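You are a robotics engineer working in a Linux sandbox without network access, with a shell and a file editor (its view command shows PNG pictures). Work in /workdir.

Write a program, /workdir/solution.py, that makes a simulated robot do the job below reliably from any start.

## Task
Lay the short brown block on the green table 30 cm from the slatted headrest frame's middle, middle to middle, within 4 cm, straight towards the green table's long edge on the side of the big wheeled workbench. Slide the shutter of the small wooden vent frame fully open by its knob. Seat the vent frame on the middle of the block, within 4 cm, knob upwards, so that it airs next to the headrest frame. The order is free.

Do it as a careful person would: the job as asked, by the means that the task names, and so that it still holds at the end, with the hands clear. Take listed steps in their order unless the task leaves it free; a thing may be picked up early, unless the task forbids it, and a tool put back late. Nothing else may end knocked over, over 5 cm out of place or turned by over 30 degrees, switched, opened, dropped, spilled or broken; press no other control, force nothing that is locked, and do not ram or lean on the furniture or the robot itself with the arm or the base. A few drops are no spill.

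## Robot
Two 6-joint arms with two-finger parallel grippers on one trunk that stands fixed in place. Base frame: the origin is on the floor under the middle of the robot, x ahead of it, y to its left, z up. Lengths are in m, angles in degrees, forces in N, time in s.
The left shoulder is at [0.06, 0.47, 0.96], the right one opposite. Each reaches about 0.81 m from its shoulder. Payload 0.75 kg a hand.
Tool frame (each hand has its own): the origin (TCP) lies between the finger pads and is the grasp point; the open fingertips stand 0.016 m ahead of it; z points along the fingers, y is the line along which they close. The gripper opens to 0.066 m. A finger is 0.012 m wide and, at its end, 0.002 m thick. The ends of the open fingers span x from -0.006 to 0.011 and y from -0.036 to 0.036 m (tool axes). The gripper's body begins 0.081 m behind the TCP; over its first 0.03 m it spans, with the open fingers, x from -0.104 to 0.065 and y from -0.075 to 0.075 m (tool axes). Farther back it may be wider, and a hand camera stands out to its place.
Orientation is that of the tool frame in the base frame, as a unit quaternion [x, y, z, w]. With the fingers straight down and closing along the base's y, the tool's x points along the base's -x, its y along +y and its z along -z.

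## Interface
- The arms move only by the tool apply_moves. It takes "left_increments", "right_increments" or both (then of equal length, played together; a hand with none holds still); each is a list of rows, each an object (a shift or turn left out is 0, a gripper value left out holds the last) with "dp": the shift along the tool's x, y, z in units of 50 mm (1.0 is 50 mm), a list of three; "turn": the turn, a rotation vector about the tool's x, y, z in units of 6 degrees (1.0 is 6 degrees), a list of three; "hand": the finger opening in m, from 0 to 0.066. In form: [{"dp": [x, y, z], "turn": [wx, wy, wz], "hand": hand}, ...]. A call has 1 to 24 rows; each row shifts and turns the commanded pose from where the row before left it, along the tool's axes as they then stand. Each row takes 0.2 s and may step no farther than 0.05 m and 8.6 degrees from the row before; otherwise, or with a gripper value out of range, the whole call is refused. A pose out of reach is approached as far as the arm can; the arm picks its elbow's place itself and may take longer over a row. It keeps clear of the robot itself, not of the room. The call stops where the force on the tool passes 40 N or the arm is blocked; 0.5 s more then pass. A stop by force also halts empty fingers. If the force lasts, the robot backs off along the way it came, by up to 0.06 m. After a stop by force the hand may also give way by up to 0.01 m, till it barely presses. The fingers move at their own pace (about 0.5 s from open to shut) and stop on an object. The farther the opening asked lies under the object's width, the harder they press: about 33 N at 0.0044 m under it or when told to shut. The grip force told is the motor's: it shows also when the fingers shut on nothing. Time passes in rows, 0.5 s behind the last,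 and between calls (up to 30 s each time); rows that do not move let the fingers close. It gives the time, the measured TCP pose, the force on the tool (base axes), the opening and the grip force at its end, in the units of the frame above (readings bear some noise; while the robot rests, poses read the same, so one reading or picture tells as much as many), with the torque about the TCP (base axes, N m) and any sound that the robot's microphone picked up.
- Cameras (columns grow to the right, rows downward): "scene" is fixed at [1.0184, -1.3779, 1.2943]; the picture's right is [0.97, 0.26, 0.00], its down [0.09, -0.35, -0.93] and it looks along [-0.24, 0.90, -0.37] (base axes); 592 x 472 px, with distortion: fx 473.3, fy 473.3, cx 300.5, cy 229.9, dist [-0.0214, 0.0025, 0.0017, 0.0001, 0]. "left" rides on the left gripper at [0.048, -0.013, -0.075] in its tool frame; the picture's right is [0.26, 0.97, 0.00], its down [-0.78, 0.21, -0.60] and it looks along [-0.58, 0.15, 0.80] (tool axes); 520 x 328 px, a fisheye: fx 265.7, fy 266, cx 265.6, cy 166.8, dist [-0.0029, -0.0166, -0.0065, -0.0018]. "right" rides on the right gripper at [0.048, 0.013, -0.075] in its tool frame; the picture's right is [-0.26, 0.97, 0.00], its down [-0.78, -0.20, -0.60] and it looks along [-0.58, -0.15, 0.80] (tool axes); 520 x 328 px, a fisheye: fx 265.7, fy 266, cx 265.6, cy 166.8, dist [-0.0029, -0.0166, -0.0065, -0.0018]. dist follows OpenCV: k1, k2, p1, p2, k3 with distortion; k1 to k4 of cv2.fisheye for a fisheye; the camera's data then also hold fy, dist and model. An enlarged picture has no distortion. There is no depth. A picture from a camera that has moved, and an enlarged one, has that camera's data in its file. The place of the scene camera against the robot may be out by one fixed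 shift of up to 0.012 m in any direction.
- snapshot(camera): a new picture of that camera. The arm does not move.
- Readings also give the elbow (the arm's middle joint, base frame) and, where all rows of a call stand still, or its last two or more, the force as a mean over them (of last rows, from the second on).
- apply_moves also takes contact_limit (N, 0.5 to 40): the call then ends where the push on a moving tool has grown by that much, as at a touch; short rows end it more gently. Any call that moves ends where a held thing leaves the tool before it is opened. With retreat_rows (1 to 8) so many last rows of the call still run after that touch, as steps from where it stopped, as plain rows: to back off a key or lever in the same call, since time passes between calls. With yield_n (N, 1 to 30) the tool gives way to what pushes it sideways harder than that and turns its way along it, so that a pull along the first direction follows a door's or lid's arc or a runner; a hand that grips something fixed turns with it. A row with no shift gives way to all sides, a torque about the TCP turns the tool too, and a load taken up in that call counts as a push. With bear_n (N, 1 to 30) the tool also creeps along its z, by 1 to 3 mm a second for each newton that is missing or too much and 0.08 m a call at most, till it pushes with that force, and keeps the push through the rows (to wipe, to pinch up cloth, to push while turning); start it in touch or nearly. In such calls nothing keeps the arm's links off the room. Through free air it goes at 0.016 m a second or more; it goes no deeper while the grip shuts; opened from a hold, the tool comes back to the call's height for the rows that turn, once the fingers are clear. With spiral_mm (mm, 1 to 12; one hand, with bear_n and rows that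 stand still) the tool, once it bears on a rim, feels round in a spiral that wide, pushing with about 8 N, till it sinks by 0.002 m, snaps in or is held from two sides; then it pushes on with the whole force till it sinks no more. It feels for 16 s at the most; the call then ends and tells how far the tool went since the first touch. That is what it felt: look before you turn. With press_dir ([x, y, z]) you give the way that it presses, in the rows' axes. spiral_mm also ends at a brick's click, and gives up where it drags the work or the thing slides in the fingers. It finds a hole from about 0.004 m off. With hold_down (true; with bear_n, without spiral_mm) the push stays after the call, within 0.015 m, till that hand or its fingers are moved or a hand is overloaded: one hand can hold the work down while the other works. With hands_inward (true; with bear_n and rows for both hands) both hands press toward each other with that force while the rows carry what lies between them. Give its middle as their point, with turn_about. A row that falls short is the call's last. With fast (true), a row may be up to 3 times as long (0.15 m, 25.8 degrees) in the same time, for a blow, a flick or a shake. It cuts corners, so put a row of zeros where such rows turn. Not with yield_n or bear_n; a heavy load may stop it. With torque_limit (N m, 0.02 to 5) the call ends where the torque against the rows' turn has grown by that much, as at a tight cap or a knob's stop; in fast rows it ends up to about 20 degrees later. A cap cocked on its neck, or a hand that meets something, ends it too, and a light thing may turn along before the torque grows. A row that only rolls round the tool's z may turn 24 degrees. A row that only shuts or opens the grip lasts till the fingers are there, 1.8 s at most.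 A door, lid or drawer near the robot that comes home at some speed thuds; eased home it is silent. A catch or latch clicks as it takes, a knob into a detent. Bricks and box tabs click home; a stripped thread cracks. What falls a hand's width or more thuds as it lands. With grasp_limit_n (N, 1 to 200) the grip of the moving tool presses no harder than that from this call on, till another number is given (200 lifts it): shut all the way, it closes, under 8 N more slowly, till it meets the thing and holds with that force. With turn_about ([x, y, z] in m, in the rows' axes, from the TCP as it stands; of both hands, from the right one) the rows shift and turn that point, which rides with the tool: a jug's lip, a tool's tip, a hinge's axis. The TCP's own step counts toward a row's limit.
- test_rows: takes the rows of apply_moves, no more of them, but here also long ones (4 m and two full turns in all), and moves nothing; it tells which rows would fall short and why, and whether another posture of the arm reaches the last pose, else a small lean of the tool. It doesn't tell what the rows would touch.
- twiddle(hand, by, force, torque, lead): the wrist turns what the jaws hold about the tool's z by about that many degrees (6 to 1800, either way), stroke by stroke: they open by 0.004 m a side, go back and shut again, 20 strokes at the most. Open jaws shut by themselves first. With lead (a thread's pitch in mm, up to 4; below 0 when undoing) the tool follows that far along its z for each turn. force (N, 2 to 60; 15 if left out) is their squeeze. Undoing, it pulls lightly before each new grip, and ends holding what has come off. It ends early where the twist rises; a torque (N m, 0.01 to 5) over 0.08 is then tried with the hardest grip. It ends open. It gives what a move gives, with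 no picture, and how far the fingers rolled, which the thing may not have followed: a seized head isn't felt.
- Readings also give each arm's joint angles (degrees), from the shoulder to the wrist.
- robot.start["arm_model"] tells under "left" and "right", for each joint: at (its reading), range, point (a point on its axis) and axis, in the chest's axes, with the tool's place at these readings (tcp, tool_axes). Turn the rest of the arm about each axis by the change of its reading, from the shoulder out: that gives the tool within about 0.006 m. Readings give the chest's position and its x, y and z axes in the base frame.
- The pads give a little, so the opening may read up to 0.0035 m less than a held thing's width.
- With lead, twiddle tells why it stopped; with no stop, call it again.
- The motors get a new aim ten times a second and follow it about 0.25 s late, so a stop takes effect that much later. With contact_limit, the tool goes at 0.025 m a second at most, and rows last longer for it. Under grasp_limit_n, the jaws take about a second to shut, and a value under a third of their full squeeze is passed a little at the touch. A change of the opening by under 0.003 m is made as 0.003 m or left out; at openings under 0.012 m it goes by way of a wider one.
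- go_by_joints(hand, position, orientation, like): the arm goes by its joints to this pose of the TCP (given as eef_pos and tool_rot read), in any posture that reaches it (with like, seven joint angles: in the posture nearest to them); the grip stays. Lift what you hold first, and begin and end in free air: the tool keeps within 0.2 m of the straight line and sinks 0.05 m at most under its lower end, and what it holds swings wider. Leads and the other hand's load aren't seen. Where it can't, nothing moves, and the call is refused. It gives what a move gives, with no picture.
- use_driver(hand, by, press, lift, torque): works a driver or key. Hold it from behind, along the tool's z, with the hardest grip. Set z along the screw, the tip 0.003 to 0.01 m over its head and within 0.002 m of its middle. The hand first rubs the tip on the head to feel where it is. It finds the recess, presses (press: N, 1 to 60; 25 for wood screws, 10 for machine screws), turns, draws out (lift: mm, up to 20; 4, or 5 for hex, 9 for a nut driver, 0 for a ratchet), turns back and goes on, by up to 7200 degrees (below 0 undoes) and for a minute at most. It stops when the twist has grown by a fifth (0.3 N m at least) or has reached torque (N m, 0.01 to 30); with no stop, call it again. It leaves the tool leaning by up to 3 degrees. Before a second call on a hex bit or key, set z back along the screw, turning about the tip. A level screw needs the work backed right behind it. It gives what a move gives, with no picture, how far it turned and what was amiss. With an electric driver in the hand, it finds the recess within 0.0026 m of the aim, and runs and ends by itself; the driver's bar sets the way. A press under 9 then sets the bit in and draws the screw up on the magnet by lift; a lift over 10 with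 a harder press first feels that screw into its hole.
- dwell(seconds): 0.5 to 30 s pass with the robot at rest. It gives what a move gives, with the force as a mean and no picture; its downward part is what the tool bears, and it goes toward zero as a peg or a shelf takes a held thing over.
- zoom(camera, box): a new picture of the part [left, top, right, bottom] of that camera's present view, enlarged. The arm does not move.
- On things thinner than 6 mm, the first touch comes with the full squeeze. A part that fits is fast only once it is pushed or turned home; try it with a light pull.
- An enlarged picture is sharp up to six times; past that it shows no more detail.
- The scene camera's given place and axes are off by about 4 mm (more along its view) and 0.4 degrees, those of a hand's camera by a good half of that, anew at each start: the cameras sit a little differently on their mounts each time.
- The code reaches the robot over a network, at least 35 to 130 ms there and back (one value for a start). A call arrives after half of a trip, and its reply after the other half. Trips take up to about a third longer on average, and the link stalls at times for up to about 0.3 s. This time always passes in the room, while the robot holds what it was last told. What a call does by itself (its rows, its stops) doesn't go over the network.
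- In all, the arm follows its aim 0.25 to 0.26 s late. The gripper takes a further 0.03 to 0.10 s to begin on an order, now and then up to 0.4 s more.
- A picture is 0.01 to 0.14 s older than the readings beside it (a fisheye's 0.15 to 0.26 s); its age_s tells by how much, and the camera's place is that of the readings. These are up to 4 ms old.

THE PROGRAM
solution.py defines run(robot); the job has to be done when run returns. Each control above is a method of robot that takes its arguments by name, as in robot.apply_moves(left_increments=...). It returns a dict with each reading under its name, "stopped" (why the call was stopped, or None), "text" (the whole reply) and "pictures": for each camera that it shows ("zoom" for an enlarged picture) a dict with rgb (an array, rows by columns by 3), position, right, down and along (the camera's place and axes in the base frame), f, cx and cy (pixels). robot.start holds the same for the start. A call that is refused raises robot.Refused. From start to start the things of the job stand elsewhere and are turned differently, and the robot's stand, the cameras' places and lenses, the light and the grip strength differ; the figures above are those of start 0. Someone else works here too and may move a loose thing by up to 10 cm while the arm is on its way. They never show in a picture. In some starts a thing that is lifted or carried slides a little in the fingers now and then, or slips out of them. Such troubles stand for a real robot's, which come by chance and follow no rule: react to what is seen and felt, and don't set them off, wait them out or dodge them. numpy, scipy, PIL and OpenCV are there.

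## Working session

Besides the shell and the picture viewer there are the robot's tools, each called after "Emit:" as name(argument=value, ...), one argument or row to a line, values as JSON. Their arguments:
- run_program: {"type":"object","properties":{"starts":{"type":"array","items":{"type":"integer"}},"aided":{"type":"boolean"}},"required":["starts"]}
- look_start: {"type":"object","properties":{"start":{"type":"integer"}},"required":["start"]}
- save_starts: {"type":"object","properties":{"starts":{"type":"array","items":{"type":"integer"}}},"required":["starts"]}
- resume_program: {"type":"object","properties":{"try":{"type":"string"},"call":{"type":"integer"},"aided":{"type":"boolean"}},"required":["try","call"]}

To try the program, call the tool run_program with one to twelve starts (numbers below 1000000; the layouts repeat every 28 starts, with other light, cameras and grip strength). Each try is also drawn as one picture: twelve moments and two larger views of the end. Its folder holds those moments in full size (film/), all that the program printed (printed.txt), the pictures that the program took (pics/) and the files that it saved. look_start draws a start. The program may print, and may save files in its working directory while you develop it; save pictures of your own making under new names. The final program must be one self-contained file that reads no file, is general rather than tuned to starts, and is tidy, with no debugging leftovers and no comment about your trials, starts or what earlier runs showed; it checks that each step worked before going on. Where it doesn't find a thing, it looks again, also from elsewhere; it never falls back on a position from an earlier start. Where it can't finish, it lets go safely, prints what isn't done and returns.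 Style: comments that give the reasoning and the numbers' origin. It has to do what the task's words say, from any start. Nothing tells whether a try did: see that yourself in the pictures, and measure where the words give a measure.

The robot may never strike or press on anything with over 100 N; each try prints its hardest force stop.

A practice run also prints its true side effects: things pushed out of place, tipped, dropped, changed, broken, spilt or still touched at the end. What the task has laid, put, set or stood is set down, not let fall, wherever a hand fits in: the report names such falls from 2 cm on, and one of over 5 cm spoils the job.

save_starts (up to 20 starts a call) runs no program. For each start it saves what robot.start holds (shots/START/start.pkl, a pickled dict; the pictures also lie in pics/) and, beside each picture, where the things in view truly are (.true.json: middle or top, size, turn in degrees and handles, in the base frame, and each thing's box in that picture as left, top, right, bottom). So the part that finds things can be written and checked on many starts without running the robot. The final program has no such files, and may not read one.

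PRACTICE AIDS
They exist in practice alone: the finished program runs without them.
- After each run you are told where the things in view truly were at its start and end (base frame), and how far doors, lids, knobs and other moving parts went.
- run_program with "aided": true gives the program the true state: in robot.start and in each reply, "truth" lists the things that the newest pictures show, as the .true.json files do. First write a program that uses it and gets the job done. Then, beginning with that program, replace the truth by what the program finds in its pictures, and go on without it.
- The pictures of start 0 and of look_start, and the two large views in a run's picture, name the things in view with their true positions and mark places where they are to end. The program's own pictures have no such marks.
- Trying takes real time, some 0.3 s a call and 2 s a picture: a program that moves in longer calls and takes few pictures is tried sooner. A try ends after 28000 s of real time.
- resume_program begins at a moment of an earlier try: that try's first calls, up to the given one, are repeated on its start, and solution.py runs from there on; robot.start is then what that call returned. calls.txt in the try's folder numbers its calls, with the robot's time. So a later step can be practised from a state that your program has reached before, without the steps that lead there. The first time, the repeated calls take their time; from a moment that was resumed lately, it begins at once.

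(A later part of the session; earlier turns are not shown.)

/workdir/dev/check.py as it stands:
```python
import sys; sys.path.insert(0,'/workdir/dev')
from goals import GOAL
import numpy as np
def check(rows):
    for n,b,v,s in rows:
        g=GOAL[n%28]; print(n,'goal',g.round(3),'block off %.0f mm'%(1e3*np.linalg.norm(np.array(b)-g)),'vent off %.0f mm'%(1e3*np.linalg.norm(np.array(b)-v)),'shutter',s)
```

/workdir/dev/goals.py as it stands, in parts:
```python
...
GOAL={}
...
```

Emit:
run_program(
  starts=[368,369,370,371,372,373,374,375,376,377,378,379],
)

```text
start 368: the program ran to its end; ended at 141 s after 115 calls; force stops 0; side effects: none; picture: runs/043_start368/film.png
truly, at the start (base frame, m): seasoned sample middle [0.618, -0.102, 0.712], turned -163.0 degrees; green steel table top [0.874, -0.225, 0.7], turned 180.0 degrees; second vent shutter middle [0.458, 0.184, 0.719], slid to 0.0 (shut 0.0, open 0.115); sliding vent middle [0.4, 0.184, 0.714], turned 180.0 degrees; cabin headrest middle [0.457, -0.341, 0.722], turned 180.0 degrees
truly, at the end (base frame, m): seasoned sample middle [0.462, -0.041, 0.712], turned -178.0 degrees; green steel table top [0.874, -0.225, 0.7], turned 180.0 degrees; second vent shutter middle [0.41, -0.045, 0.744], slid to 0.1149 (shut 0.0, open 0.115); sliding vent middle [0.467, -0.043, 0.739], turned -178.0 degrees
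truly, parts that move: second vent shutter slides from 0 (shut) to 115 (open) mm: 0 at the start, 0 to 115 on the way, 114.9 at the end
Carrying the block with the right hand.
Opening the shutter with the left hand.
Carrying the vent with the left hand.
The job is done.

start 369: the program ran to its end; ended at 143 s after 120 calls; force stops 0; side effects: none; picture: runs/043_start369/film.png
truly, at the start (base frame, m): seasoned sample middle [0.622, -0.147, 0.712], turned -13.0 degrees; green steel table top [0.874, -0.225, 0.7], turned -180.0 degrees; second vent shutter middle [0.466, 0.155, 0.719], slid to 0.0 (shut 0.0, open 0.115); sliding vent middle [0.422, 0.117, 0.714], turned -139.0 degrees; cabin headrest middle [0.452, -0.43, 0.722], turned -180.0 degrees
truly, at the end (base frame, m): seasoned sample middle [0.453, -0.131, 0.712], turned 2.0 degrees; green steel table top [0.874, -0.225, 0.7], turned -180.0 degrees; second vent shutter middle [0.408, -0.144, 0.744], slid to 0.115 (shut 0.0, open 0.115); sliding vent middle [0.463, -0.128, 0.739], turned -163.0 degrees
truly, parts that move: second vent shutter slides from 0 (shut) to 115 (open) mm: 0 at the start, 0 to 115 on the way, 115 at the end
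Carrying the block with the right hand.
Opening the shutter with the left hand.
Carrying the vent with the right hand.
The job is done.

start 370: the program ran to its end; ended at 142 s after 118 calls; force stops 0; side effects: none; picture: runs/043_start370/film.png
truly, at the start (base frame, m): seasoned sample middle [0.513, -0.244, 0.712], turned -164.0 degrees; green steel table top [0.874, -0.225, 0.7], turned -180.0 degrees; second vent shutter middle [0.429, 0.045, 0.719], slid to 0.0 (shut 0.0, open 0.115); sliding vent middle [0.39, 0.002, 0.714], turned -132.0 degrees; cabin headrest middle [0.433, -0.592, 0.722], turned -180.0 degrees
truly, at the end (base frame, m): seasoned sample middle [0.429, -0.298, 0.712], turned -149.0 degrees; green steel table top [0.874, -0.225, 0.7], turned -180.0 degrees; second vent shutter middle [0.382, -0.328, 0.744], slid to 0.115 (shut 0.0, open 0.115); sliding vent middle [0.431, -0.298, 0.739], turned -149.0 degrees
truly, parts that move: second vent shutter slides from 0 (shut) to 115 (open) mm: 0 at the start, 0 to 115 on the way, 115 at the end
Carrying the block with the right hand.
Opening the shutter with the left hand.
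Carrying the vent with the right hand.
The job is done.

start 371: the program ran to its end; ended at 145 s after 113 calls; force stops 0; side effects: none; picture: runs/043_start371/film.png
truly, at the start (base frame, m): seasoned sample middle [0.495, -0.065, 0.712], turned -176.0 degrees; green steel table top [0.874, -0.225, 0.7], turned 180.0 degrees; second vent shutter middle [0.475, 0.181, 0.719], slid to 0.0 (shut 0.0, open 0.115); sliding vent middle [0.417, 0.181, 0.714], turned -180.0 degrees; cabin headrest middle [0.538, -0.294, 0.722], turned 180.0 degrees
truly, at the end (base frame, m): seasoned sample middle [0.535, 0.01, 0.712], turned -146.0 degrees; green steel table top [0.874, -0.225, 0.7], turned 180.0 degrees; second vent shutter middle [0.488, -0.029, 0.744], slid to 0.115 (shut 0.0, open 0.115); sliding vent middle [0.535, 0.003, 0.739], turned -145.0 degrees
truly, parts that move: second vent shutter slides from 0 (shut) to 115 (open) mm: 0 at the start, 0 to 115 on the way, 115 at the end
Carrying the block with the right hand.
Opening the shutter with the left hand.
Carrying the vent with the left hand.
The job is done.

start 372: the program ran to its end; ended at 210 s after 170 calls; force stops 0; side effects: none; picture: runs/043_start372/film.png
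truly, at the start (base frame, m): seasoned sample middle [0.52, -0.236, 0.712], turned -29.0 degrees; green steel table top [0.874, -0.225, 0.7], turned -180.0 degrees; second vent shutter middle [0.448, -0.053, 0.719], slid to 0.0 (shut 0.0, open 0.115); sliding vent middle [0.426, 0.001, 0.714], turned 112.0 degrees; cabin headrest middle [0.465, -0.6, 0.722], turned -180.0 degrees
truly, at the end (base frame, m): seasoned sample middle [0.471, -0.303, 0.712], turned -45.0 degrees; green steel table top [0.874, -0.225, 0.7], turned -180.0 degrees; second vent shutter middle [0.442, -0.27, 0.744], slid to 0.115 (shut 0.0, open 0.115); sliding vent middle [0.482, -0.31, 0.739], turned 135.0 degrees
truly, parts that move: second vent shutter slides from 0 (shut) to 115 (open) mm: 0 at the start, 0 to 115 on the way, 115 at the end
Carrying the block with the right hand.
Opening the shutter with the right hand.
Carrying the vent with the right hand.
Trouble: the vent slipped out of the fingers.
Opening the shutter with the right hand.
Carrying the vent with the right hand.
The job is done.

start 373: the program ran to its end; ended at 154 s after 119 calls; force stops 0; side effects: none; picture: runs/043_start373/film.png
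truly, at the start (base frame, m): seasoned sample middle [0.618, -0.172, 0.712], turned 4.0 degrees; green steel table top [0.874, -0.225, 0.7], turned 180.0 degrees; second vent shutter middle [0.439, 0.056, 0.719], slid to 0.0 (shut 0.0, open 0.115); sliding vent middle [0.382, 0.066, 0.714], turned 170.0 degrees; cabin headrest middle [0.492, -0.466, 0.722], turned 180.0 degrees
truly, at the end (base frame, m): seasoned sample middle [0.496, -0.165, 0.712], turned -11.0 degrees; green steel table top [0.874, -0.225, 0.7], turned 180.0 degrees; second vent shutter middle [0.443, -0.153, 0.744], slid to 0.115 (shut 0.0, open 0.115); sliding vent middle [0.499, -0.163, 0.739], turned 170.0 degrees
truly, parts that move: second vent shutter slides from 0 (shut) to 115 (open) mm: 0 at the start, 0 to 115 on the way, 115 at the end
Carrying the block with the right hand.
Opening the shutter with the left hand.
Carrying the vent with the right hand.
The job is done.

start 374: the program ran to its end; ended at 180 s after 137 calls; force stops 0; side effects: none; picture: runs/043_start374/film.png
truly, at the start (base frame, m): seasoned sample middle [0.651, -0.165, 0.712], turned 117.0 degrees; green steel table top [0.924, -0.275, 0.7], turned 180.0 degrees; second vent shutter middle [0.508, 0.095, 0.719], slid to 0.0 (shut 0.0, open 0.115); sliding vent middle [0.45, 0.095, 0.714], turned 180.0 degrees; cabin headrest middle [0.507, -0.394, 0.722], turned 180.0 degrees
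truly, at the end (base frame, m): seasoned sample middle [0.508, -0.099, 0.712], turned -179.0 degrees; green steel table top [0.924, -0.275, 0.7], turned 180.0 degrees; second vent shutter middle [0.46, -0.102, 0.744], slid to 0.1142 (shut 0.0, open 0.115); sliding vent middle [0.516, -0.101, 0.739], turned -179.0 degrees
truly, parts that move: second vent shutter slides from 0 (shut) to 115 (open) mm: 0 at the start, 0 to 115 on the way, 114.2 at the end
Dragging the block with the right hand.
Carrying the block with the right hand.
Opening the shutter with the left hand.
Carrying the vent with the right hand.
The job is done.

start 375: the program ran to its end; ended at 218 s after 175 calls; force stops 0; side effects: none; picture: runs/043_start375/film.png
truly, at the start (base frame, m): seasoned sample middle [0.551, -0.108, 0.712], turned -10.0 degrees; green steel table top [0.874, -0.225, 0.7], turned -180.0 degrees; second vent shutter middle [0.464, 0.162, 0.719], slid to 0.0 (shut 0.0, open 0.115); sliding vent middle [0.407, 0.17, 0.714], turned 172.0 degrees; cabin headrest middle [0.469, -0.405, 0.722], turned -180.0 degrees
truly, at the end (base frame, m): seasoned sample middle [0.475, -0.103, 0.712], turned 5.0 degrees; green steel table top [0.874, -0.225, 0.7], turned -180.0 degrees; second vent shutter middle [0.423, -0.106, 0.744], slid to 0.1131 (shut 0.0, open 0.115); sliding vent middle [0.478, -0.101, 0.739], turned -175.0 degrees
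truly, parts that move: second vent shutter slides from 0 (shut) to 115 (open) mm: 0 at the start, 0 to 115 on the way, 113.1 at the end
Carrying the block with the right hand.
Opening the shutter with the left hand.
Carrying the vent with the left hand.
Opening the shutter with the left hand.
Carrying the vent with the right hand.
The job is done.

start 376: the program ran to its end; ended at 224 s after 181 calls; force stops 0; side effects: none; picture: runs/043_start376/film.png
truly, at the start (base frame, m): seasoned sample middle [0.624, -0.155, 0.712], turned 172.0 degrees; green steel table top [0.874, -0.225, 0.7], turned 180.0 degrees; second vent shutter middle [0.431, 0.139, 0.719], slid to 0.0 (shut 0.0, open 0.115); sliding vent middle [0.378, 0.162, 0.714], turned 157.0 degrees; cabin headrest middle [0.526, -0.394, 0.722], turned 180.0 degrees
truly, at the end (base frame, m): seasoned sample middle [0.535, -0.096, 0.712], turned 178.0 degrees; green steel table top [0.874, -0.225, 0.7], turned 180.0 degrees; second vent shutter middle [0.483, -0.095, 0.744], slid to 0.1146 (shut 0.0, open 0.115); sliding vent middle [0.54, -0.097, 0.739], turned 178.0 degrees
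truly, parts that move: second vent shutter slides from 0 (shut) to 115 (open) mm: 0 at the start, 0 to 115 on the way, 114.6 at the end
Carrying the block with the right hand.
Trouble: the block is not where it was seen.
Dragging the block with the right hand.
Carrying the block with the right hand.
Opening the shutter with the left hand.
Carrying the vent with the left hand.
Carrying the vent with the right hand.
The job is done.

start 377: the program ran to its end; ended at 165 s after 128 calls; force stops 0; side effects: none; picture: runs/043_start377/film.png
truly, at the start (base frame, m): seasoned sample middle [0.561, -0.148, 0.712], turned 70.0 degrees; green steel table top [0.874, -0.225, 0.7], turned 180.0 degrees; second vent shutter middle [0.432, 0.061, 0.719], slid to 0.0 (shut 0.0, open 0.115); sliding vent middle [0.382, 0.091, 0.714], turned 150.0 degrees; cabin headrest middle [0.467, -0.489, 0.722], turned 180.0 degrees
truly, at the end (base frame, m): seasoned sample middle [0.466, -0.188, 0.712], turned 100.0 degrees; green steel table top [0.874, -0.225, 0.7], turned 180.0 degrees; second vent shutter middle [0.457, -0.125, 0.744], slid to 0.115 (shut 0.0, open 0.115); sliding vent middle [0.467, -0.181, 0.739], turned 100.0 degrees
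truly, parts that move: second vent shutter slides from 0 (shut) to 115 (open) mm: 0 at the start, 0 to 115 on the way, 115 at the end
Carrying the block with the right hand.
Opening the shutter with the left hand.
Trouble: the vent is not where it was seen.
Opening the shutter with the left hand.
Carrying the vent with the right hand.
The job is done.

start 378: the program ran to its end; ended at 206 s after 164 calls; force stops 0; side effects: none; picture: runs/043_start378/film.png
truly, at the start (base frame, m): seasoned sample middle [0.544, -0.009, 0.712], turned -9.0 degrees; green steel table top [0.874, -0.225, 0.7], turned 180.0 degrees; second vent shutter middle [0.556, 0.196, 0.719], slid to 0.0 (shut 0.0, open 0.115); sliding vent middle [0.503, 0.173, 0.714], turned -157.0 degrees; cabin headrest middle [0.517, -0.4, 0.722], turned 180.0 degrees
truly, at the end (base frame, m): seasoned sample middle [0.522, -0.098, 0.712], turned 6.0 degrees; green steel table top [0.874, -0.225, 0.7], turned 180.0 degrees; second vent shutter middle [0.47, -0.105, 0.744], slid to 0.115 (shut 0.0, open 0.115); sliding vent middle [0.527, -0.099, 0.739], turned -174.0 degrees
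truly, parts that move: second vent shutter slides from 0 (shut) to 115 (open) mm: 0 at the start, 0 to 115 on the way, 115 at the end
Dragging the block with the right hand.
Trouble: the block is not where it was seen.
Carrying the block with the right hand.
Opening the shutter with the left hand.
Carrying the vent with the left hand.
Carrying the vent with the right hand.
The job is done.

start 379: the program ran to its end; ended at 200 s after 154 calls; force stops 0; side effects: none; picture: runs/043_start379/film.png
truly, at the start (base frame, m): seasoned sample middle [0.568, 0.134, 0.712], turned 133.0 degrees; green steel table top [0.625, 0.374, 0.7], turned -90.0 degrees; second vent shutter middle [0.262, -0.062, 0.719], slid to 0.0 (shut 0.0, open 0.115); sliding vent middle [0.308, -0.097, 0.714], turned -37.0 degrees
truly, at the end (base frame, m): seasoned sample middle [0.577, -0.081, 0.712], turned 58.0 degrees; green steel table top [0.625, 0.374, 0.7], turned -90.0 degrees; second vent shutter middle [0.566, -0.133, 0.744], slid to 0.1144 (shut 0.0, open 0.115); sliding vent middle [0.583, -0.079, 0.739], turned -107.0 degrees
truly, parts that move: second vent shutter slides from 0 (shut) to 115 (open) mm: 0 at the start, 0 to 115 on the way, 114.4 at the end
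Carrying the block with the left hand.
Carrying the block with the right hand.
Opening the shutter with the right hand.
Carrying the vent with the right hand.
The job is done.
```

```bash
cd /workdir/dev; cat goals.py | head -50; python3 -B -c "
from check import check,GOAL,np
GOAL[15]=np.array([0.581,-0.077])
check([(368,(0.462,-0.041),(0.467,-0.043),114.9),(369,(0.453,-0.131),(0.463,-0.128),115),(370,(0.429,-0.298),(0.431,-0.298),115),(371,(0.535,0.01),(0.535,0.003),115),(372,(0.471,-0.303),(0.482,-0.31),115),(373,(0.496,-0.165),(0.499,-0.163),115),(374,(0.508,-0.099),(0.516,-0.101),114.2),(375,(0.475,-0.103),(0.478,-0.101),113.1),(376,(0.535,-0.096),(0.54,-0.097),114.6),(377,(0.466,-0.188),(0.467,-0.181),115),(378,(0.522,-0.098),(0.527,-0.099),115),(379,(0.577,-0.081),(0.583,-0.079),114.4)])"
```

```text
import json,glob,numpy as np
G={}
for p in glob.glob('/workdir/shots/*/pics/000_*.true.json'):
    n=int(p.split('/')[3])%28; T={t['name']:t for t in json.load(open(p))['things']}
    G.setdefault(n,{}).update({k:v for k,v in T.items() if k in('cabin headrest','green steel table')})
GOAL={}
for n in sorted(G):
    h=G[n].get('cabin headrest')
    if not h: continue
    yaw=np.radians(G[n]['green steel table']['yaw'] if 'green steel table' in G[n] else 180)
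    GOAL[n]=np.array(h['centre'][:2])+0.3*np.array([np.sin(yaw),-np.cos(yaw)])
GOAL.setdefault(2,np.array([0.551,0.043])); GOAL.setdefault(19,np.array([0.250,-0.515]))
if __name__=='__main__':
    for n in range(28): print(n,GOAL.get(n,np.zeros(2)).round(3),{k:(v.get('centre') or v.get('top'),v['yaw']) for k,v in G[n].items()})
368 goal [ 0.457 -0.041] block off 5 mm vent off 5 mm shutter 114.9
369 goal [ 0.452 -0.13 ] block off 1 mm vent off 10 mm shutter 115
370 goal [ 0.433 -0.292] block off 7 mm vent off 2 mm shutter 115
371 goal [0.538 0.006] block off 5 mm vent off 7 mm shutter 115
372 goal [ 0.465 -0.3  ] block off 7 mm vent off 13 mm shutter 115
373 goal [ 0.492 -0.166] block off 4 mm vent off 4 mm shutter 115
374 goal [ 0.507 -0.094] block off 5 mm vent off 8 mm shutter 114.2
375 goal [ 0.469 -0.105] block off 6 mm vent off 4 mm shutter 113.1
376 goal [ 0.526 -0.094] block off 9 mm vent off 5 mm shutter 114.6
377 goal [ 0.467 -0.189] block off 1 mm vent off 7 mm shutter 115
378 goal [ 0.517 -0.1  ] block off 5 mm vent off 5 mm shutter 115
379 goal [ 0.581 -0.077] block off 6 mm vent off 6 mm shutter 114.4
```

```bash
cd /workdir; sed -n 520,1030p solution.py
```

```text
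    """The joint angles for tool poses (arrays of any shape). Out of reach,
    the elbow is straight, which is at 11 degrees."""
    wrist = pos - HAND_LENGTH * rot[..., 2] - SHOULDER[side]
    out, upper = np.hypot(wrist[..., 0], wrist[..., 1]), np.linalg.norm(UPPER_ARM)
    bend = np.arccos(np.clip(((wrist ** 2).sum(-1) - upper ** 2 - FOREARM ** 2)
                             / (2 * upper * FOREARM), -1, 1))
    swing = np.arctan2(wrist[..., 1], wrist[..., 0])
    lean = (np.arctan2(out, wrist[..., 2])
            - np.arctan2(FOREARM * np.sin(bend), upper + FOREARM * np.cos(bend)))
    forearm = Rotation.from_euler("ZY", np.stack([swing, lean + bend], -1).reshape(-1, 2))
    rest = forearm.inv().as_matrix().reshape(swing.shape + (3, 3)) @ rot
    crank = np.arctan2(UPPER_ARM[0], UPPER_ARM[2])
    return np.degrees(np.stack([swing, lean - crank, bend + crank,
                                np.arctan2(rest[..., 1, 2], rest[..., 0, 2]),
                                np.arccos(np.clip(rest[..., 2, 2], -1, 1)),
                                np.arctan2(rest[..., 2, 1], -rest[..., 2, 0])], -1))


def tool_for(side, joints):
    forearm = turn("ZY", [joints[0], joints[1] + joints[2]])
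    rot = forearm @ turn("ZYZ", joints[3:])
    return Pose(SHOULDER[side] + turn("ZY", joints[:2]) @ UPPER_ARM
                + FOREARM * forearm[:, 2] + HAND_LENGTH * rot[:, 2], rot)


def hand_rot(yaw, tilt):
    """Fingers down and closing across the heading `yaw`, their tips swung
    forward along that heading by `tilt`."""
    return turn("ZY", np.stack([yaw, 180 - tilt], -1).reshape(-1, 2)).reshape(np.shape(yaw) + (3, 3))


def slack(joints):
    """Degrees by which friction keeps each joint behind its command, as measured
    in free moves, less a fifth so that making up for it doesn't overshoot. The
    shoulder's grows with the load of the outstretched arm."""
    return np.array([0.13, 0.5 + 0.25 * np.sin(np.radians(max(joints[1], 0))), 0.32, 0.08, 0.18, 0.08])


class Arm:
    """One arm. It takes and tells tool poses in the frame in which the scene camera
    sees things. Each joint's reading is out by its `bias` and that camera by `offset`.
    Both are learnt whenever the hand's camera sees a thing that the scene camera saw."""

    def __init__(self, robot, side):
        self.robot, self.side = robot, side
        self.bias, self.offset = np.zeros(6), np.zeros(3)
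        self.failures = []      # the postures of grips that didn't work
        self.note(robot.start)
        self.anchor()
        self.mount = fit_mount(robot.start["pictures"][side], self.read, self.gap)

    def note(self, reply):
        self.read = Pose(reply[f"{self.side}_eef_pos"],
                         Rotation.from_quat(reply[f"{self.side}_tool_rot"]).as_matrix())
        self.joints = joints_for(self.side, self.read.pos, self.read.rot)
        self.gap, self.push = reply[f"{self.side}_finger_gap"], reply[f"{self.side}_force"][2]

    def anchor(self):
        """At the start and after a stop, the command lies where the tool is.
        `aim` is where the joints were last meant to be, `sense` the way they last went."""
        self.command, self.aim, self.sense = self.joints, self.joints, np.zeros(6)

    def tool_at(self, joints):
        return tool_for(self.side, joints + self.bias).shifted(self.offset)

    @property
    def tool(self):
        return self.tool_at(self.joints)

    def joints_at(self, target):
        return joints_for(self.side, target.pos - self.offset, target.rot) - self.bias

    def learn(self, seen):
        """Change bias and offset as little as it takes for the tool to be where it was seen."""
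        for _ in range(3):
            effects = [self.tool.error_to(self.tool_at(self.joints + 0.01 * change)) / 0.01
                       for change in np.diag(BIAS_SPREAD)] + list(OFFSET_SPREAD * np.eye(6)[:3])
            shares = np.linalg.lstsq(np.transpose(effects), self.tool.error_to(seen), rcond=None)[0]
            self.bias = self.bias + shares[:6] * BIAS_SPREAD
            self.offset = self.offset + shares[6:] * OFFSET_SPREAD

    def strain(self, targets, give=0.0):
        """0 for an easy posture, 1 more for each joint at its limit, and infinite where one lies
        beyond that by more than `give`. Failures in a like posture add to it, so another is tried."""
        joints = self.joints_at(targets)
        over = np.maximum(((joints[..., None, :] - EASY) / (LIMITS - EASY)).max(-2), 0)
        failures = sum(np.abs(joints - failure).max(-1) < 15 for failure in self.failures)
        return np.where(over.max(-1) > 1 + give, np.inf, (over ** 2).sum(-1) + 0.5 * failures ** 2)

    def view(self):
        picture = self.robot.snapshot(camera=self.side)["pictures"][self.side]
        return View(picture, self.tool * self.mount)

    def order(self, control, **arguments):
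        """Give the robot one order to move. False if it refused, or stopped the arm."""
        try:
            reply = control(**arguments)
        except self.robot.Refused as refusal:
            print(f"Refused: {refusal}")
            reply = None
        if reply:
            self.note(reply)
        if not reply or reply["stopped"]:
            self.anchor()
            return False
        return True

    def play(self, rows):
        """Run rows, 24 to a call, up to the first stop."""
        return all(self.order(self.robot.apply_moves, **{f"{self.side}_increments": rows[first:first + 24]})
                   for first in range(0, len(rows), 24))

    def follow(self, path, hand=None, pressing=False):
        """Take the joints along a path. The command leads each joint by its slack and by
        what it was last found to trail. False if the arm is stopped or stays far behind."""
        lead = self.command - self.aim - slack(self.aim) * self.sense
        last, mark, rows = tool_for(self.side, self.command), self.aim, []
        for joints in path:
            moved = np.abs(joints - mark) > 0.03
            self.sense = np.where(moved, np.sign(joints - mark), self.sense)
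            mark = np.where(moved, joints, mark)
            self.command = joints + lead + slack(joints) * self.sense
            for pose in steps_between(last, tool_for(self.side, self.command), 0.048, 8.0):
                step, last = last.inverse() * pose, pose
                rows.append({"dp": (step.pos / 0.05).tolist(), "turn": (turn_vector(step.rot) / 6).tolist()})
        if hand is not None:
            rows[0]["hand"] = hand
        if not self.play(rows + [{"dp": [0, 0, 0]}]):       # a still row lets the arm come to rest
            return False
        # Free, it trails by 15 mm at most. What a touch or a limit holds back is no trailing.
        short = np.linalg.norm(tool_for(self.side, path[-1]).pos - self.read.pos) > 0.03
        self.aim = path[-1] if pressing or short else self.joints
        return not short

    def move(self, *targets, step=0.02, pressing=False):
        """Go through the targets in straight lines, `step` m in each 0.2 s."""
        path = along([self.tool_at(self.aim), *targets], step, 200 * step)[1:]
        return self.follow([self.joints_at(pose) for pose in path], pressing=pressing)

    def swing(self, joints, hand=None):
        """Go by the joints, well above the table: that passes no awkward posture."""
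        count = int(np.abs(joints - self.aim).max() / 5) + 1
        return self.follow(list(np.linspace(self.aim, joints, count + 1)[1:]), hand)

    def settle(self, target, tolerance, step=0.02):
        """Move, then make up what is missing. False if the arm is stopped or can't get there."""
        for _ in range(4):
            error = self.tool.error_to(target)
            if np.linalg.norm(error[:3]) < tolerance and np.linalg.norm(error[3:]) < 1.2:
                break
            if not self.move(target, step=step):
                return False
        return np.linalg.norm(self.tool.pos - target.pos) < 0.012

    def go_to_rest(self):
        if np.abs(self.joints - REST).max() > 8 and not self.swing(REST, OPEN):
            rest = tool_for(self.side, REST)    # the robot's own way there needs no reckoning of ours
            self.order(self.robot.go_by_joints, hand=self.side, position=rest.pos.tolist(),
                       orientation=Rotation.from_matrix(rest.rot).as_quat().tolist())
            self.anchor()

    def bear_down(self, start, deepest, lag, force, drift=0.0, below=np.inf):
        """Lower the hand from `start` in steps of 3 mm, each with a share `drift` of a side step,
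        till it stays `lag` behind its aim or the push has grown by `force`. A stretched arm
        gives 1 mm for a newton or less and feels little; a folded one takes 4 N for that.
        Friction holds it back too, so a lag counts only once the tool is `below` that height.
        Returns how far below `start` the aim then is."""
        pushes, heights = [], [self.tool.pos[2]]
        for depth in np.arange(0.003, deepest + 1e-4, 0.003):
            going = self.move(start.shifted(depth * (drift - UP)), step=0.006, pressing=True)
            pushes.append(max(self.push, 3.0))      # going down, friction alone reads 3 N or more
            heights.append(self.tool.pos[2])
            held_back = start.pos[2] - depth + lag < heights[-1] < below and abs(heights[-2] - heights[-1]) < 0.0015
            if not going or held_back or pushes[-1] - min(pushes) > force:
                break
        return depth

    def fingers(self, opening):
        self.play([{"hand": opening}, {"dp": [0, 0, 0]}, {"dp": [0, 0, 0]}])


# ---------------------------------------------------------------- planning

HAND_POINTS = np.array(     # on the open fingers, the gripper's body and the wrist, in the tool frame
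    [(0.004, y, 0.016) for y in (-0.036, 0.036)]
    + list(product((-0.012, 0.016), (-0.047, 0.047), (-0.008,)))
    + list(product((-0.025, 0.025), (-0.065, 0.065), (-0.045,)))
    + list(product(np.linspace(-0.104, 0.065, 5), np.linspace(-0.075, 0.075, 4), (-0.081, -0.125)))
    + list(product((-0.04, 0.04), (-0.04, 0.04), (-0.2,))))
CLEAR = 0.028   # this far above their grip the fingertips are just clear of block or knob
LIFT = 0.015    # things are carried this far above what they pass, so a slip does no harm

# Where the fingertips can press on a thing to drag it: the block's top, the vent's rails.
DRAG_POINTS = {"block": list(product((-0.085, -0.04, 0, 0.04, 0.085), (-0.018, 0, 0.018), (0.025,)))
               + list(product((-0.094, 0.094), (-0.024, 0.024), (0.025,))),
               "vent": list(product((-0.11, -0.055, 0, 0.055, 0.11), (-0.052, 0.052), (0.028,)))}

# `tool` gives the tool's pose for a pose of the thing; `route` holds the thing's poses.
Plan = namedtuple("Plan", "arm tool drags route")


def obstacles_of(things):
    """Boxes to keep clear of, each as its middle's pose and its half sizes."""
    found = []
    for thing in things:
        low, high = thing.boxes[:, 0:6:2], thing.boxes[:, 1:6:2]
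        if thing.name != "chest":       # one box round it all, well down into the table
            low, high = [low.min(0) - 0.05 * UP], [high.max(0)]
        found += [(thing.pose * Pose((a + b) / 2), (b - a) / 2) for a, b in zip(low, high)]
    return found


def clearance(obstacles, points):
    """How far each set of points stays from each obstacle; below 0 inside it."""
    gaps = []
    for pose, half in obstacles:
        beyond = np.abs(pose.inverse()(points)) - half
        # Beside or inside a box only the level distance counts, so that depth is measured sideways.
        gaps.append(np.where(beyond[..., 2] > 0, beyond.max(-1), beyond[..., :2].max(-1)).min(-1))
    return np.stack(gaps, -1)


def raised(tools, height):
    """Tool poses this far above their grips. They go straight up till the tips are clear
    of the thing, then back along the fingers, so that the camera keeps it in view."""
    return tools.shifted(height * UP - max(height - CLEAR, 0) * tools.rot[..., 2] * [1, 1, 0])


def sole_points(name):
    """Points every 2 cm round a thing's underside and along its middle."""
    x, y = SIZE[name][0] / 2, SIZE[name][1] / 2
    return np.array([(a, b, 0.0) for a in np.linspace(-x, x, round(100 * x) + 1)
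                     for b in np.linspace(-y, y, round(100 * y) + 1 if abs(a) == x else 3)])


def routes(start, end):
    """Ways between two poses: straight, then turning early or late and with a detour."""
    yield [start, end]
    span = (end.pos - start.pos) * [1, 1, 0]
    for aside, share in product((0, 0.06, -0.06, 0.12, -0.12), (0.5, 0, 1)):
        middle = start.pos + span / 2 + aside * unit(np.cross(UP, span) + 1e-9)
        yield [start, Pose(middle, start.toward(end, share).rot), end]


class Carrying:
    """Finds the easiest way to carry one thing somewhere, past the obstacles.
    Costs are on the scale of Arm.strain."""
    drags = False

    def __init__(self, arms, thing, obstacles):
        self.arms, self.thing, self.obstacles = arms, thing, obstacles
        self.sole = sole_points(thing.name)
        grips, costs = zip(*self.ways_to_hold())
        self.grips, self.grip_costs = stacked(grips), np.array(costs)

    def ways_to_hold(self):
        """Tool poses in the thing's frame, and their costs. Tilting the hand adds
        reach; past 42 degrees its body would touch the thing."""
        def grip(yaw, tilt, x, floor):
            """The pads' middle is over `x`, the fingers' ends 3.5 mm above `floor`."""
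            rot = hand_rot(yaw, tilt)
            ends, pads = Pose(rot=rot)([[-0.002, 0, 0.016], [0.010, 0, 0.016]]), rot @ [0.004, 0, 0.009]
            return Pose([x - pads[0], -pads[1], floor + 0.0035 - ends[:, 2].min()], rot)

        tilts = (-24, -12, 0, 12, 22, 30, 36, 41)
        if self.thing.name == "vent":
            # By the knob, which is off its middle. Fingers that close along the vent keep it level
            # with a squeeze of 7 N; closing across it they do so by friction alone and need 20 N.
            return [(grip(yaw, tilt, knob_x(self.thing.slide), SHUTTER_TOP),
                     (tilt / 56) ** 2 + 0.8 * heading(yaw)[0] ** 2)
                    for yaw, tilt in product(range(0, 360, 30), tilts)]
        return [(grip(yaw, tilt, x, 0.0), (tilt / 64) ** 2 + (x / 0.035) ** 2)
                for yaw, tilt, x in product((0, 180), tilts, (-0.036, -0.018, 0, 0.018, 0.036))]

    def tools(self, arm, grips, poses):
        return poses * grips

    def moving_costs(self, distance, turning):
        return distance + (turning / 100) ** 2

    def routes(self, end):
        return routes(self.thing.pose, end)

    def efforts(self, spots):
        """The effort of holding the thing at the spots, by arm, spot and grip."""
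        return np.array([arm.strain(self.tools(arm, self.grips, spots[:, None]))
                         for arm in self.arms]) + self.grip_costs

    def room(self, poses):
        """The thing's clearances at the poses. It goes round things, never over them."""
        points = poses[:, None](self.sole)
        low, high = points * [1, 1, 0] + TABLE_Z * UP, points + (SIZE[self.thing.name][2] + LIFT) * UP
        return clearance(self.obstacles, np.concatenate([low, high], 1))

    def can_follow(self, plan, poses, least):
        """Whether the hand gets through the thing's poses, and away upwards from each."""
        tools = plan.tool(poses)
        return ((clearance(self.obstacles, tools[:, None](HAND_POINTS)) >= least).all()
                and np.isfinite(plan.arm.strain(tools) + plan.arm.strain(raised(tools, 0.1), 0.1)).all())

    def plan(self, arm, grip, route):
        return Plan(self.arms[arm], partial(self.tools, self.arms[arm], self.grips[grip]), self.drags, route)

    def best(self, spots, costs):
        """The cheapest plan to one of the spots, given each spot's own cost, and what it costs."""
        start = stacked([self.thing.pose])
        crowding = np.maximum(1 - self.room(spots) / 0.04, 0).max(-1)
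        costs = (costs + np.where(crowding > 0.75, np.inf, 2 * crowding ** 2) + self.moving_costs(
            np.linalg.norm(spots.pos - start.pos, axis=-1), np.abs(wrap(spots.yaw - start.yaw))))
        least = np.minimum(self.room(start)[0] - 0.003, 0.01)       # it may begin close to something
        taking = self.efforts(start)
        for arm, _, grip in np.argwhere(np.isfinite(taking)):
            if not self.can_follow(self.plan(arm, grip, None), start, least):
                taking[arm, 0, grip] = np.inf
        total, clear = taking + self.efforts(spots) + costs[:, None], {}
        for index in np.argsort(total, axis=None)[:5000]:
            arm, spot, grip = np.unravel_index(index, total.shape)
            if total[arm, spot, grip] == np.inf or len(clear) > 300:    # this bounds the time taken
                break
            plan = self.plan(arm, grip, None)
            if not self.can_follow(plan, spots[[spot]], least):
                continue
            if spot not in clear:
                stepped = [(route, stacked(along(route, 0.025, 10))) for route in self.routes(spots[spot])]
                clear[spot] = [(route, poses) for route, poses in stepped if (self.room(poses) >= least).all()]
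            for route, poses in clear[spot]:
                if self.can_follow(plan, poses, least):
                    return total[arm, spot, grip], plan._replace(route=route)
        return np.inf, None

    def onward(self, stops, goals, costs):
        """The cost of carrying the thing on from each stop to the best of the goals."""
        arriving = (self.efforts(goals) + costs[:, None]).min(1, keepdims=True)
        return (self.efforts(stops) + arriving).min((0, 2))

    def sliding(self):
        """The easiest plan for drawing the vent's knob to the open end, and a little beyond."""
        route = [self.thing.pose, self.thing.pose * Pose([TRAVEL - self.thing.slide + 0.015, 0, 0])]
        total = self.efforts(stacked(route)).sum(1)
        plans = (self.plan(*np.unravel_index(index, total.shape), route) for index in np.argsort(total, axis=None))
        return next((plan for plan in plans if self.can_follow(plan, stacked(along(route, 0.03, 10)), 0.008)), None)


class Dragging(Carrying):
    """A thing too far off to be gripped is drawn nearer by the shut fingertips on its top."""
    drags = True

    def ways_to_hold(self):
        """Off its middle the thing turns. At its very corners the tips may slide off."""
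        end = SIZE[self.thing.name][0] / 2 - 0.01
        return [(Pose([x, y, z]), 0.75 + (x / 0.1) ** 2 + (y / 0.03) ** 2 + 4 * (abs(x) > end))
                for x, y, z in DRAG_POINTS[self.thing.name]]

    def tools(self, arm, grips, poses):
        """The fingers point away from the shoulder, tilted as is easiest at that reach."""
        tips = poses(grips.pos)
        out = tips - SHOULDER[arm.side] - arm.offset
        tilt = np.interp(np.hypot(out[..., 0], out[..., 1]), (0.35, 0.55, 0.64, 0.69, 0.72), (0, 18, 29, 38, 50))
        rot = hand_rot(bearing(out), tilt)
        return Pose(tips - rot @ [0.009, 0, 0.016], rot)

    def moving_costs(self, distance, turning):
        return 12 * distance

    def routes(self, end):
        return [[self.thing.pose, end]]


# ---------------------------------------------------------- finding things

GOOD = 0.75     # the least quality of a fit that is believed
LEVEL = 3.5     # degrees: a vent that leans on the block does so by 5.5 at least
NAMES = ("headrest", "vent", "block")   # large to small, so that none is taken for part of another
SLIDES = np.linspace(0, TRAVEL, 6)


def all_yaws(name):
    return np.arange(0, 360 if name == "vent" else 180, 9)


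def examine(view, guess, reach, yaws, slides, others, pivot=None, lean=0.5):
    """The best fit of a thing near the guess. Each 45 degrees of yaw get a try."""
    best = Thing(guess.name, guess.pose, guess.slide)
    for some in np.array_split(yaws, int(np.ptp(yaws) // 45) + 1):
        for rough in islice(rough_matches(view, guess, reach, some, slides, others), 1):
            thing = fit(view, rough, rough.pose.pos if pivot is None else pivot, lean, 0.01, others)
            best = max(best, thing, key=lambda t: t.quality)
    return best


def examine_near(view, expected, reach, others, pivot=None, lean=0.5):
    """The best fit of a thing that lies about as expected."""
    thing = Thing(expected.name, expected.pose)
    # With an end out of view, the long sides fit anywhere along it, and the other end is missed from 14 mm on.
    for lengthwise in (0, -0.02, 0.02):
        start = expected.at(expected.pose * Pose([lengthwise, 0, 0]))
        other = fit(view, start, start.pose.pos if pivot is None else pivot, lean, 0.01, others)
        borne_more = other.support * other.shown > thing.support * thing.shown + 0.03
        if not lengthwise or (borne_more and other.support > thing.support):
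            thing = other
        if thing.support > 0.9 and thing.shown > 0.12:
            return thing
    yaws = expected.pose.yaw + np.arange(-20, 21, 5)
    slides = SLIDES if expected.name == "vent" else [0.0]
    other = examine(view, expected, reach, yaws, slides, others, pivot, lean)
    return other if other.quality > thing.quality + 0.05 and other.support > thing.support else thing


def floor_of(thing):
    """The height that a thing rests on: the table's or, for a vent that lies level and high enough, the block's."""
    seated = thing.pose.tilt < LEVEL and thing.pose.pos[2] > (TABLE_Z + BLOCK_TOP) / 2
    return BLOCK_TOP if thing.name == "vent" and seated else TABLE_Z


def hovering(thing):
    """How far a thing seems to lie above that. A fit that is right has it within 5 mm."""
    leans = thing.name == "vent" and thing.pose.tilt > LEVEL
    return (thing.corners()[:, 2].min() if leans else thing.pose.pos[2]) - floor_of(thing)


def lowered(thing, by, eye):
    """Lower along the line of sight, which a picture tells far better than the distance."""
    ray = thing.pose.pos - eye
    return thing.at(thing.pose.shifted(-by * ray / ray[2]))


def at_rest(thing, eye):
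    """The thing put on its floor. That is about twice as good a guide to its distance as its size is."""
    thing = lowered(thing, 2 / 3 * hovering(thing), eye)
    if thing.name == "vent" and thing.pose.tilt > LEVEL:
        return thing
    return thing.at(lying(thing.pose.pos, thing.pose.yaw, floor_of(thing)))


def examine_anyhow(view, expected, others, pivot=None, lean=0.5):
    """As examine_near, but a vent may have slipped or tipped. It lies on the table or the block,
    or leans on the block's 25 mm by up to 20 degrees sideways and 10 lengthwise."""
    eye, first = view.camera.pos, examine_near(view, expected, 0.12, others, pivot, lean)
    # Seated, it shows less of its outline against the table, so a poorer fit will do there.
    stays = expected.pose.pos[2] == BLOCK_TOP and apart(first.pose.pos, expected.pose.pos) < 0.015
    if expected.name != "vent" or (first.support > (0.7 if stays else 0.85) and abs(hovering(first)) < 0.006):
        return first
    midway = expected.at(lying(expected.pose.pos, expected.pose.yaw, (TABLE_Z + BLOCK_TOP) / 2))
    rough = rough_matches(view, midway, 0.1, expected.pose.yaw + np.arange(-30, 31, 5), [expected.slide], others)
    ways, fits = [(0, 0, BLOCK_TOP), *product((-7, 0, 7), (-18, -9, 0, 9, 18), [TABLE_Z])], [first]
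    for guess, (pitch, roll, floor) in product([midway, *islice(rough, 1)], ways):
        thing = guess.at(guess.pose * Pose(rot=turn("yx", [pitch, roll])))
        thing = lowered(thing, thing.corners()[:, 2].min() - floor, eye)
        for _ in range(2):
            thing = lowered(thing, hovering(thing), eye)
            thing = fit(view, thing, thing.pose.pos, 4.0, 0.01, others)
        fits.append(thing)

    def credit(thing):
        """Of fits that suit the picture alike, the likeliest neither hovers nor is sunk in another thing."""
        sunk = clearance(obstacles_of(others), thing.pose([[0, 0, 0.006]])).min() < 0
        return thing.quality - abs(hovering(thing)) / 0.05 - 0.3 * sunk

    return max(fits, key=credit)


def bears_out(seen, expected):
    """A glimpse is enough for a thing that shows just where it should be."""
    return seen.quality > GOOD or (seen.support > 0.65 and seen.shown > 0.25
                                   and apart(seen.pose.pos, expected.pose.pos) < 0.015)


def convincing(seen):
    """A hand's camera close to a thing may see one end alone; so little has to fit all the better."""
    return seen.shown > 0.12 and seen.support > (GOOD if seen.shown > 0.25 else 0.9)


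class Sight:
    """Keeps track of the things, with the scene camera and at need with a hand's."""

    def __init__(self, robot, arms):
        self.robot, self.arms = robot, arms
        self.things, self.boards = {}, None
        self.height_error = 0.0     # of the scene camera
        self.whole = View(robot.start["pictures"]["scene"])

    @property
    def chest(self):
        return Thing("chest", Pose(np.mean([arm.offset for arm in self.arms], 0) * [1, 1, 0]))

    def others(self, name):
        return [self.chest] + [thing for thing in self.things.values() if thing.name != name]

    def scene_view(self, picture):
        view = View(picture)
        view.camera = view.camera.shifted(-self.height_error * UP)
        return view

    def look_round(self):
        self.whole = self.scene_view(self.robot.snapshot(camera="scene")["pictures"]["scene"])

    def close_up(self, thing):
        """An enlarged scene picture of 0.46 m round a thing, or of the border next to it."""
        view = self.whole
        width = 0.46 * view.focal[0] / np.linalg.norm(thing.pose.pos - view.camera.pos)
        half = view.size / 2 * np.clip(width / view.size[0], 1 / 6, 1)
        middle = np.clip(view.project(thing.pose.pos), half, view.size - half)
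        box = [int(value) for value in (*(middle - half), *(middle + half))]
        return self.scene_view(self.robot.zoom(camera="scene", box=box)["pictures"]["zoom"])

    def scene_fit(self, name):
        """A thing by the scene camera: where it was expected, else anywhere in reach."""
        expected, others = self.things.get(name), self.others(name)
        if expected:
            thing = examine_anyhow(self.close_up(expected), expected, others)
            if bears_out(thing, expected):
```

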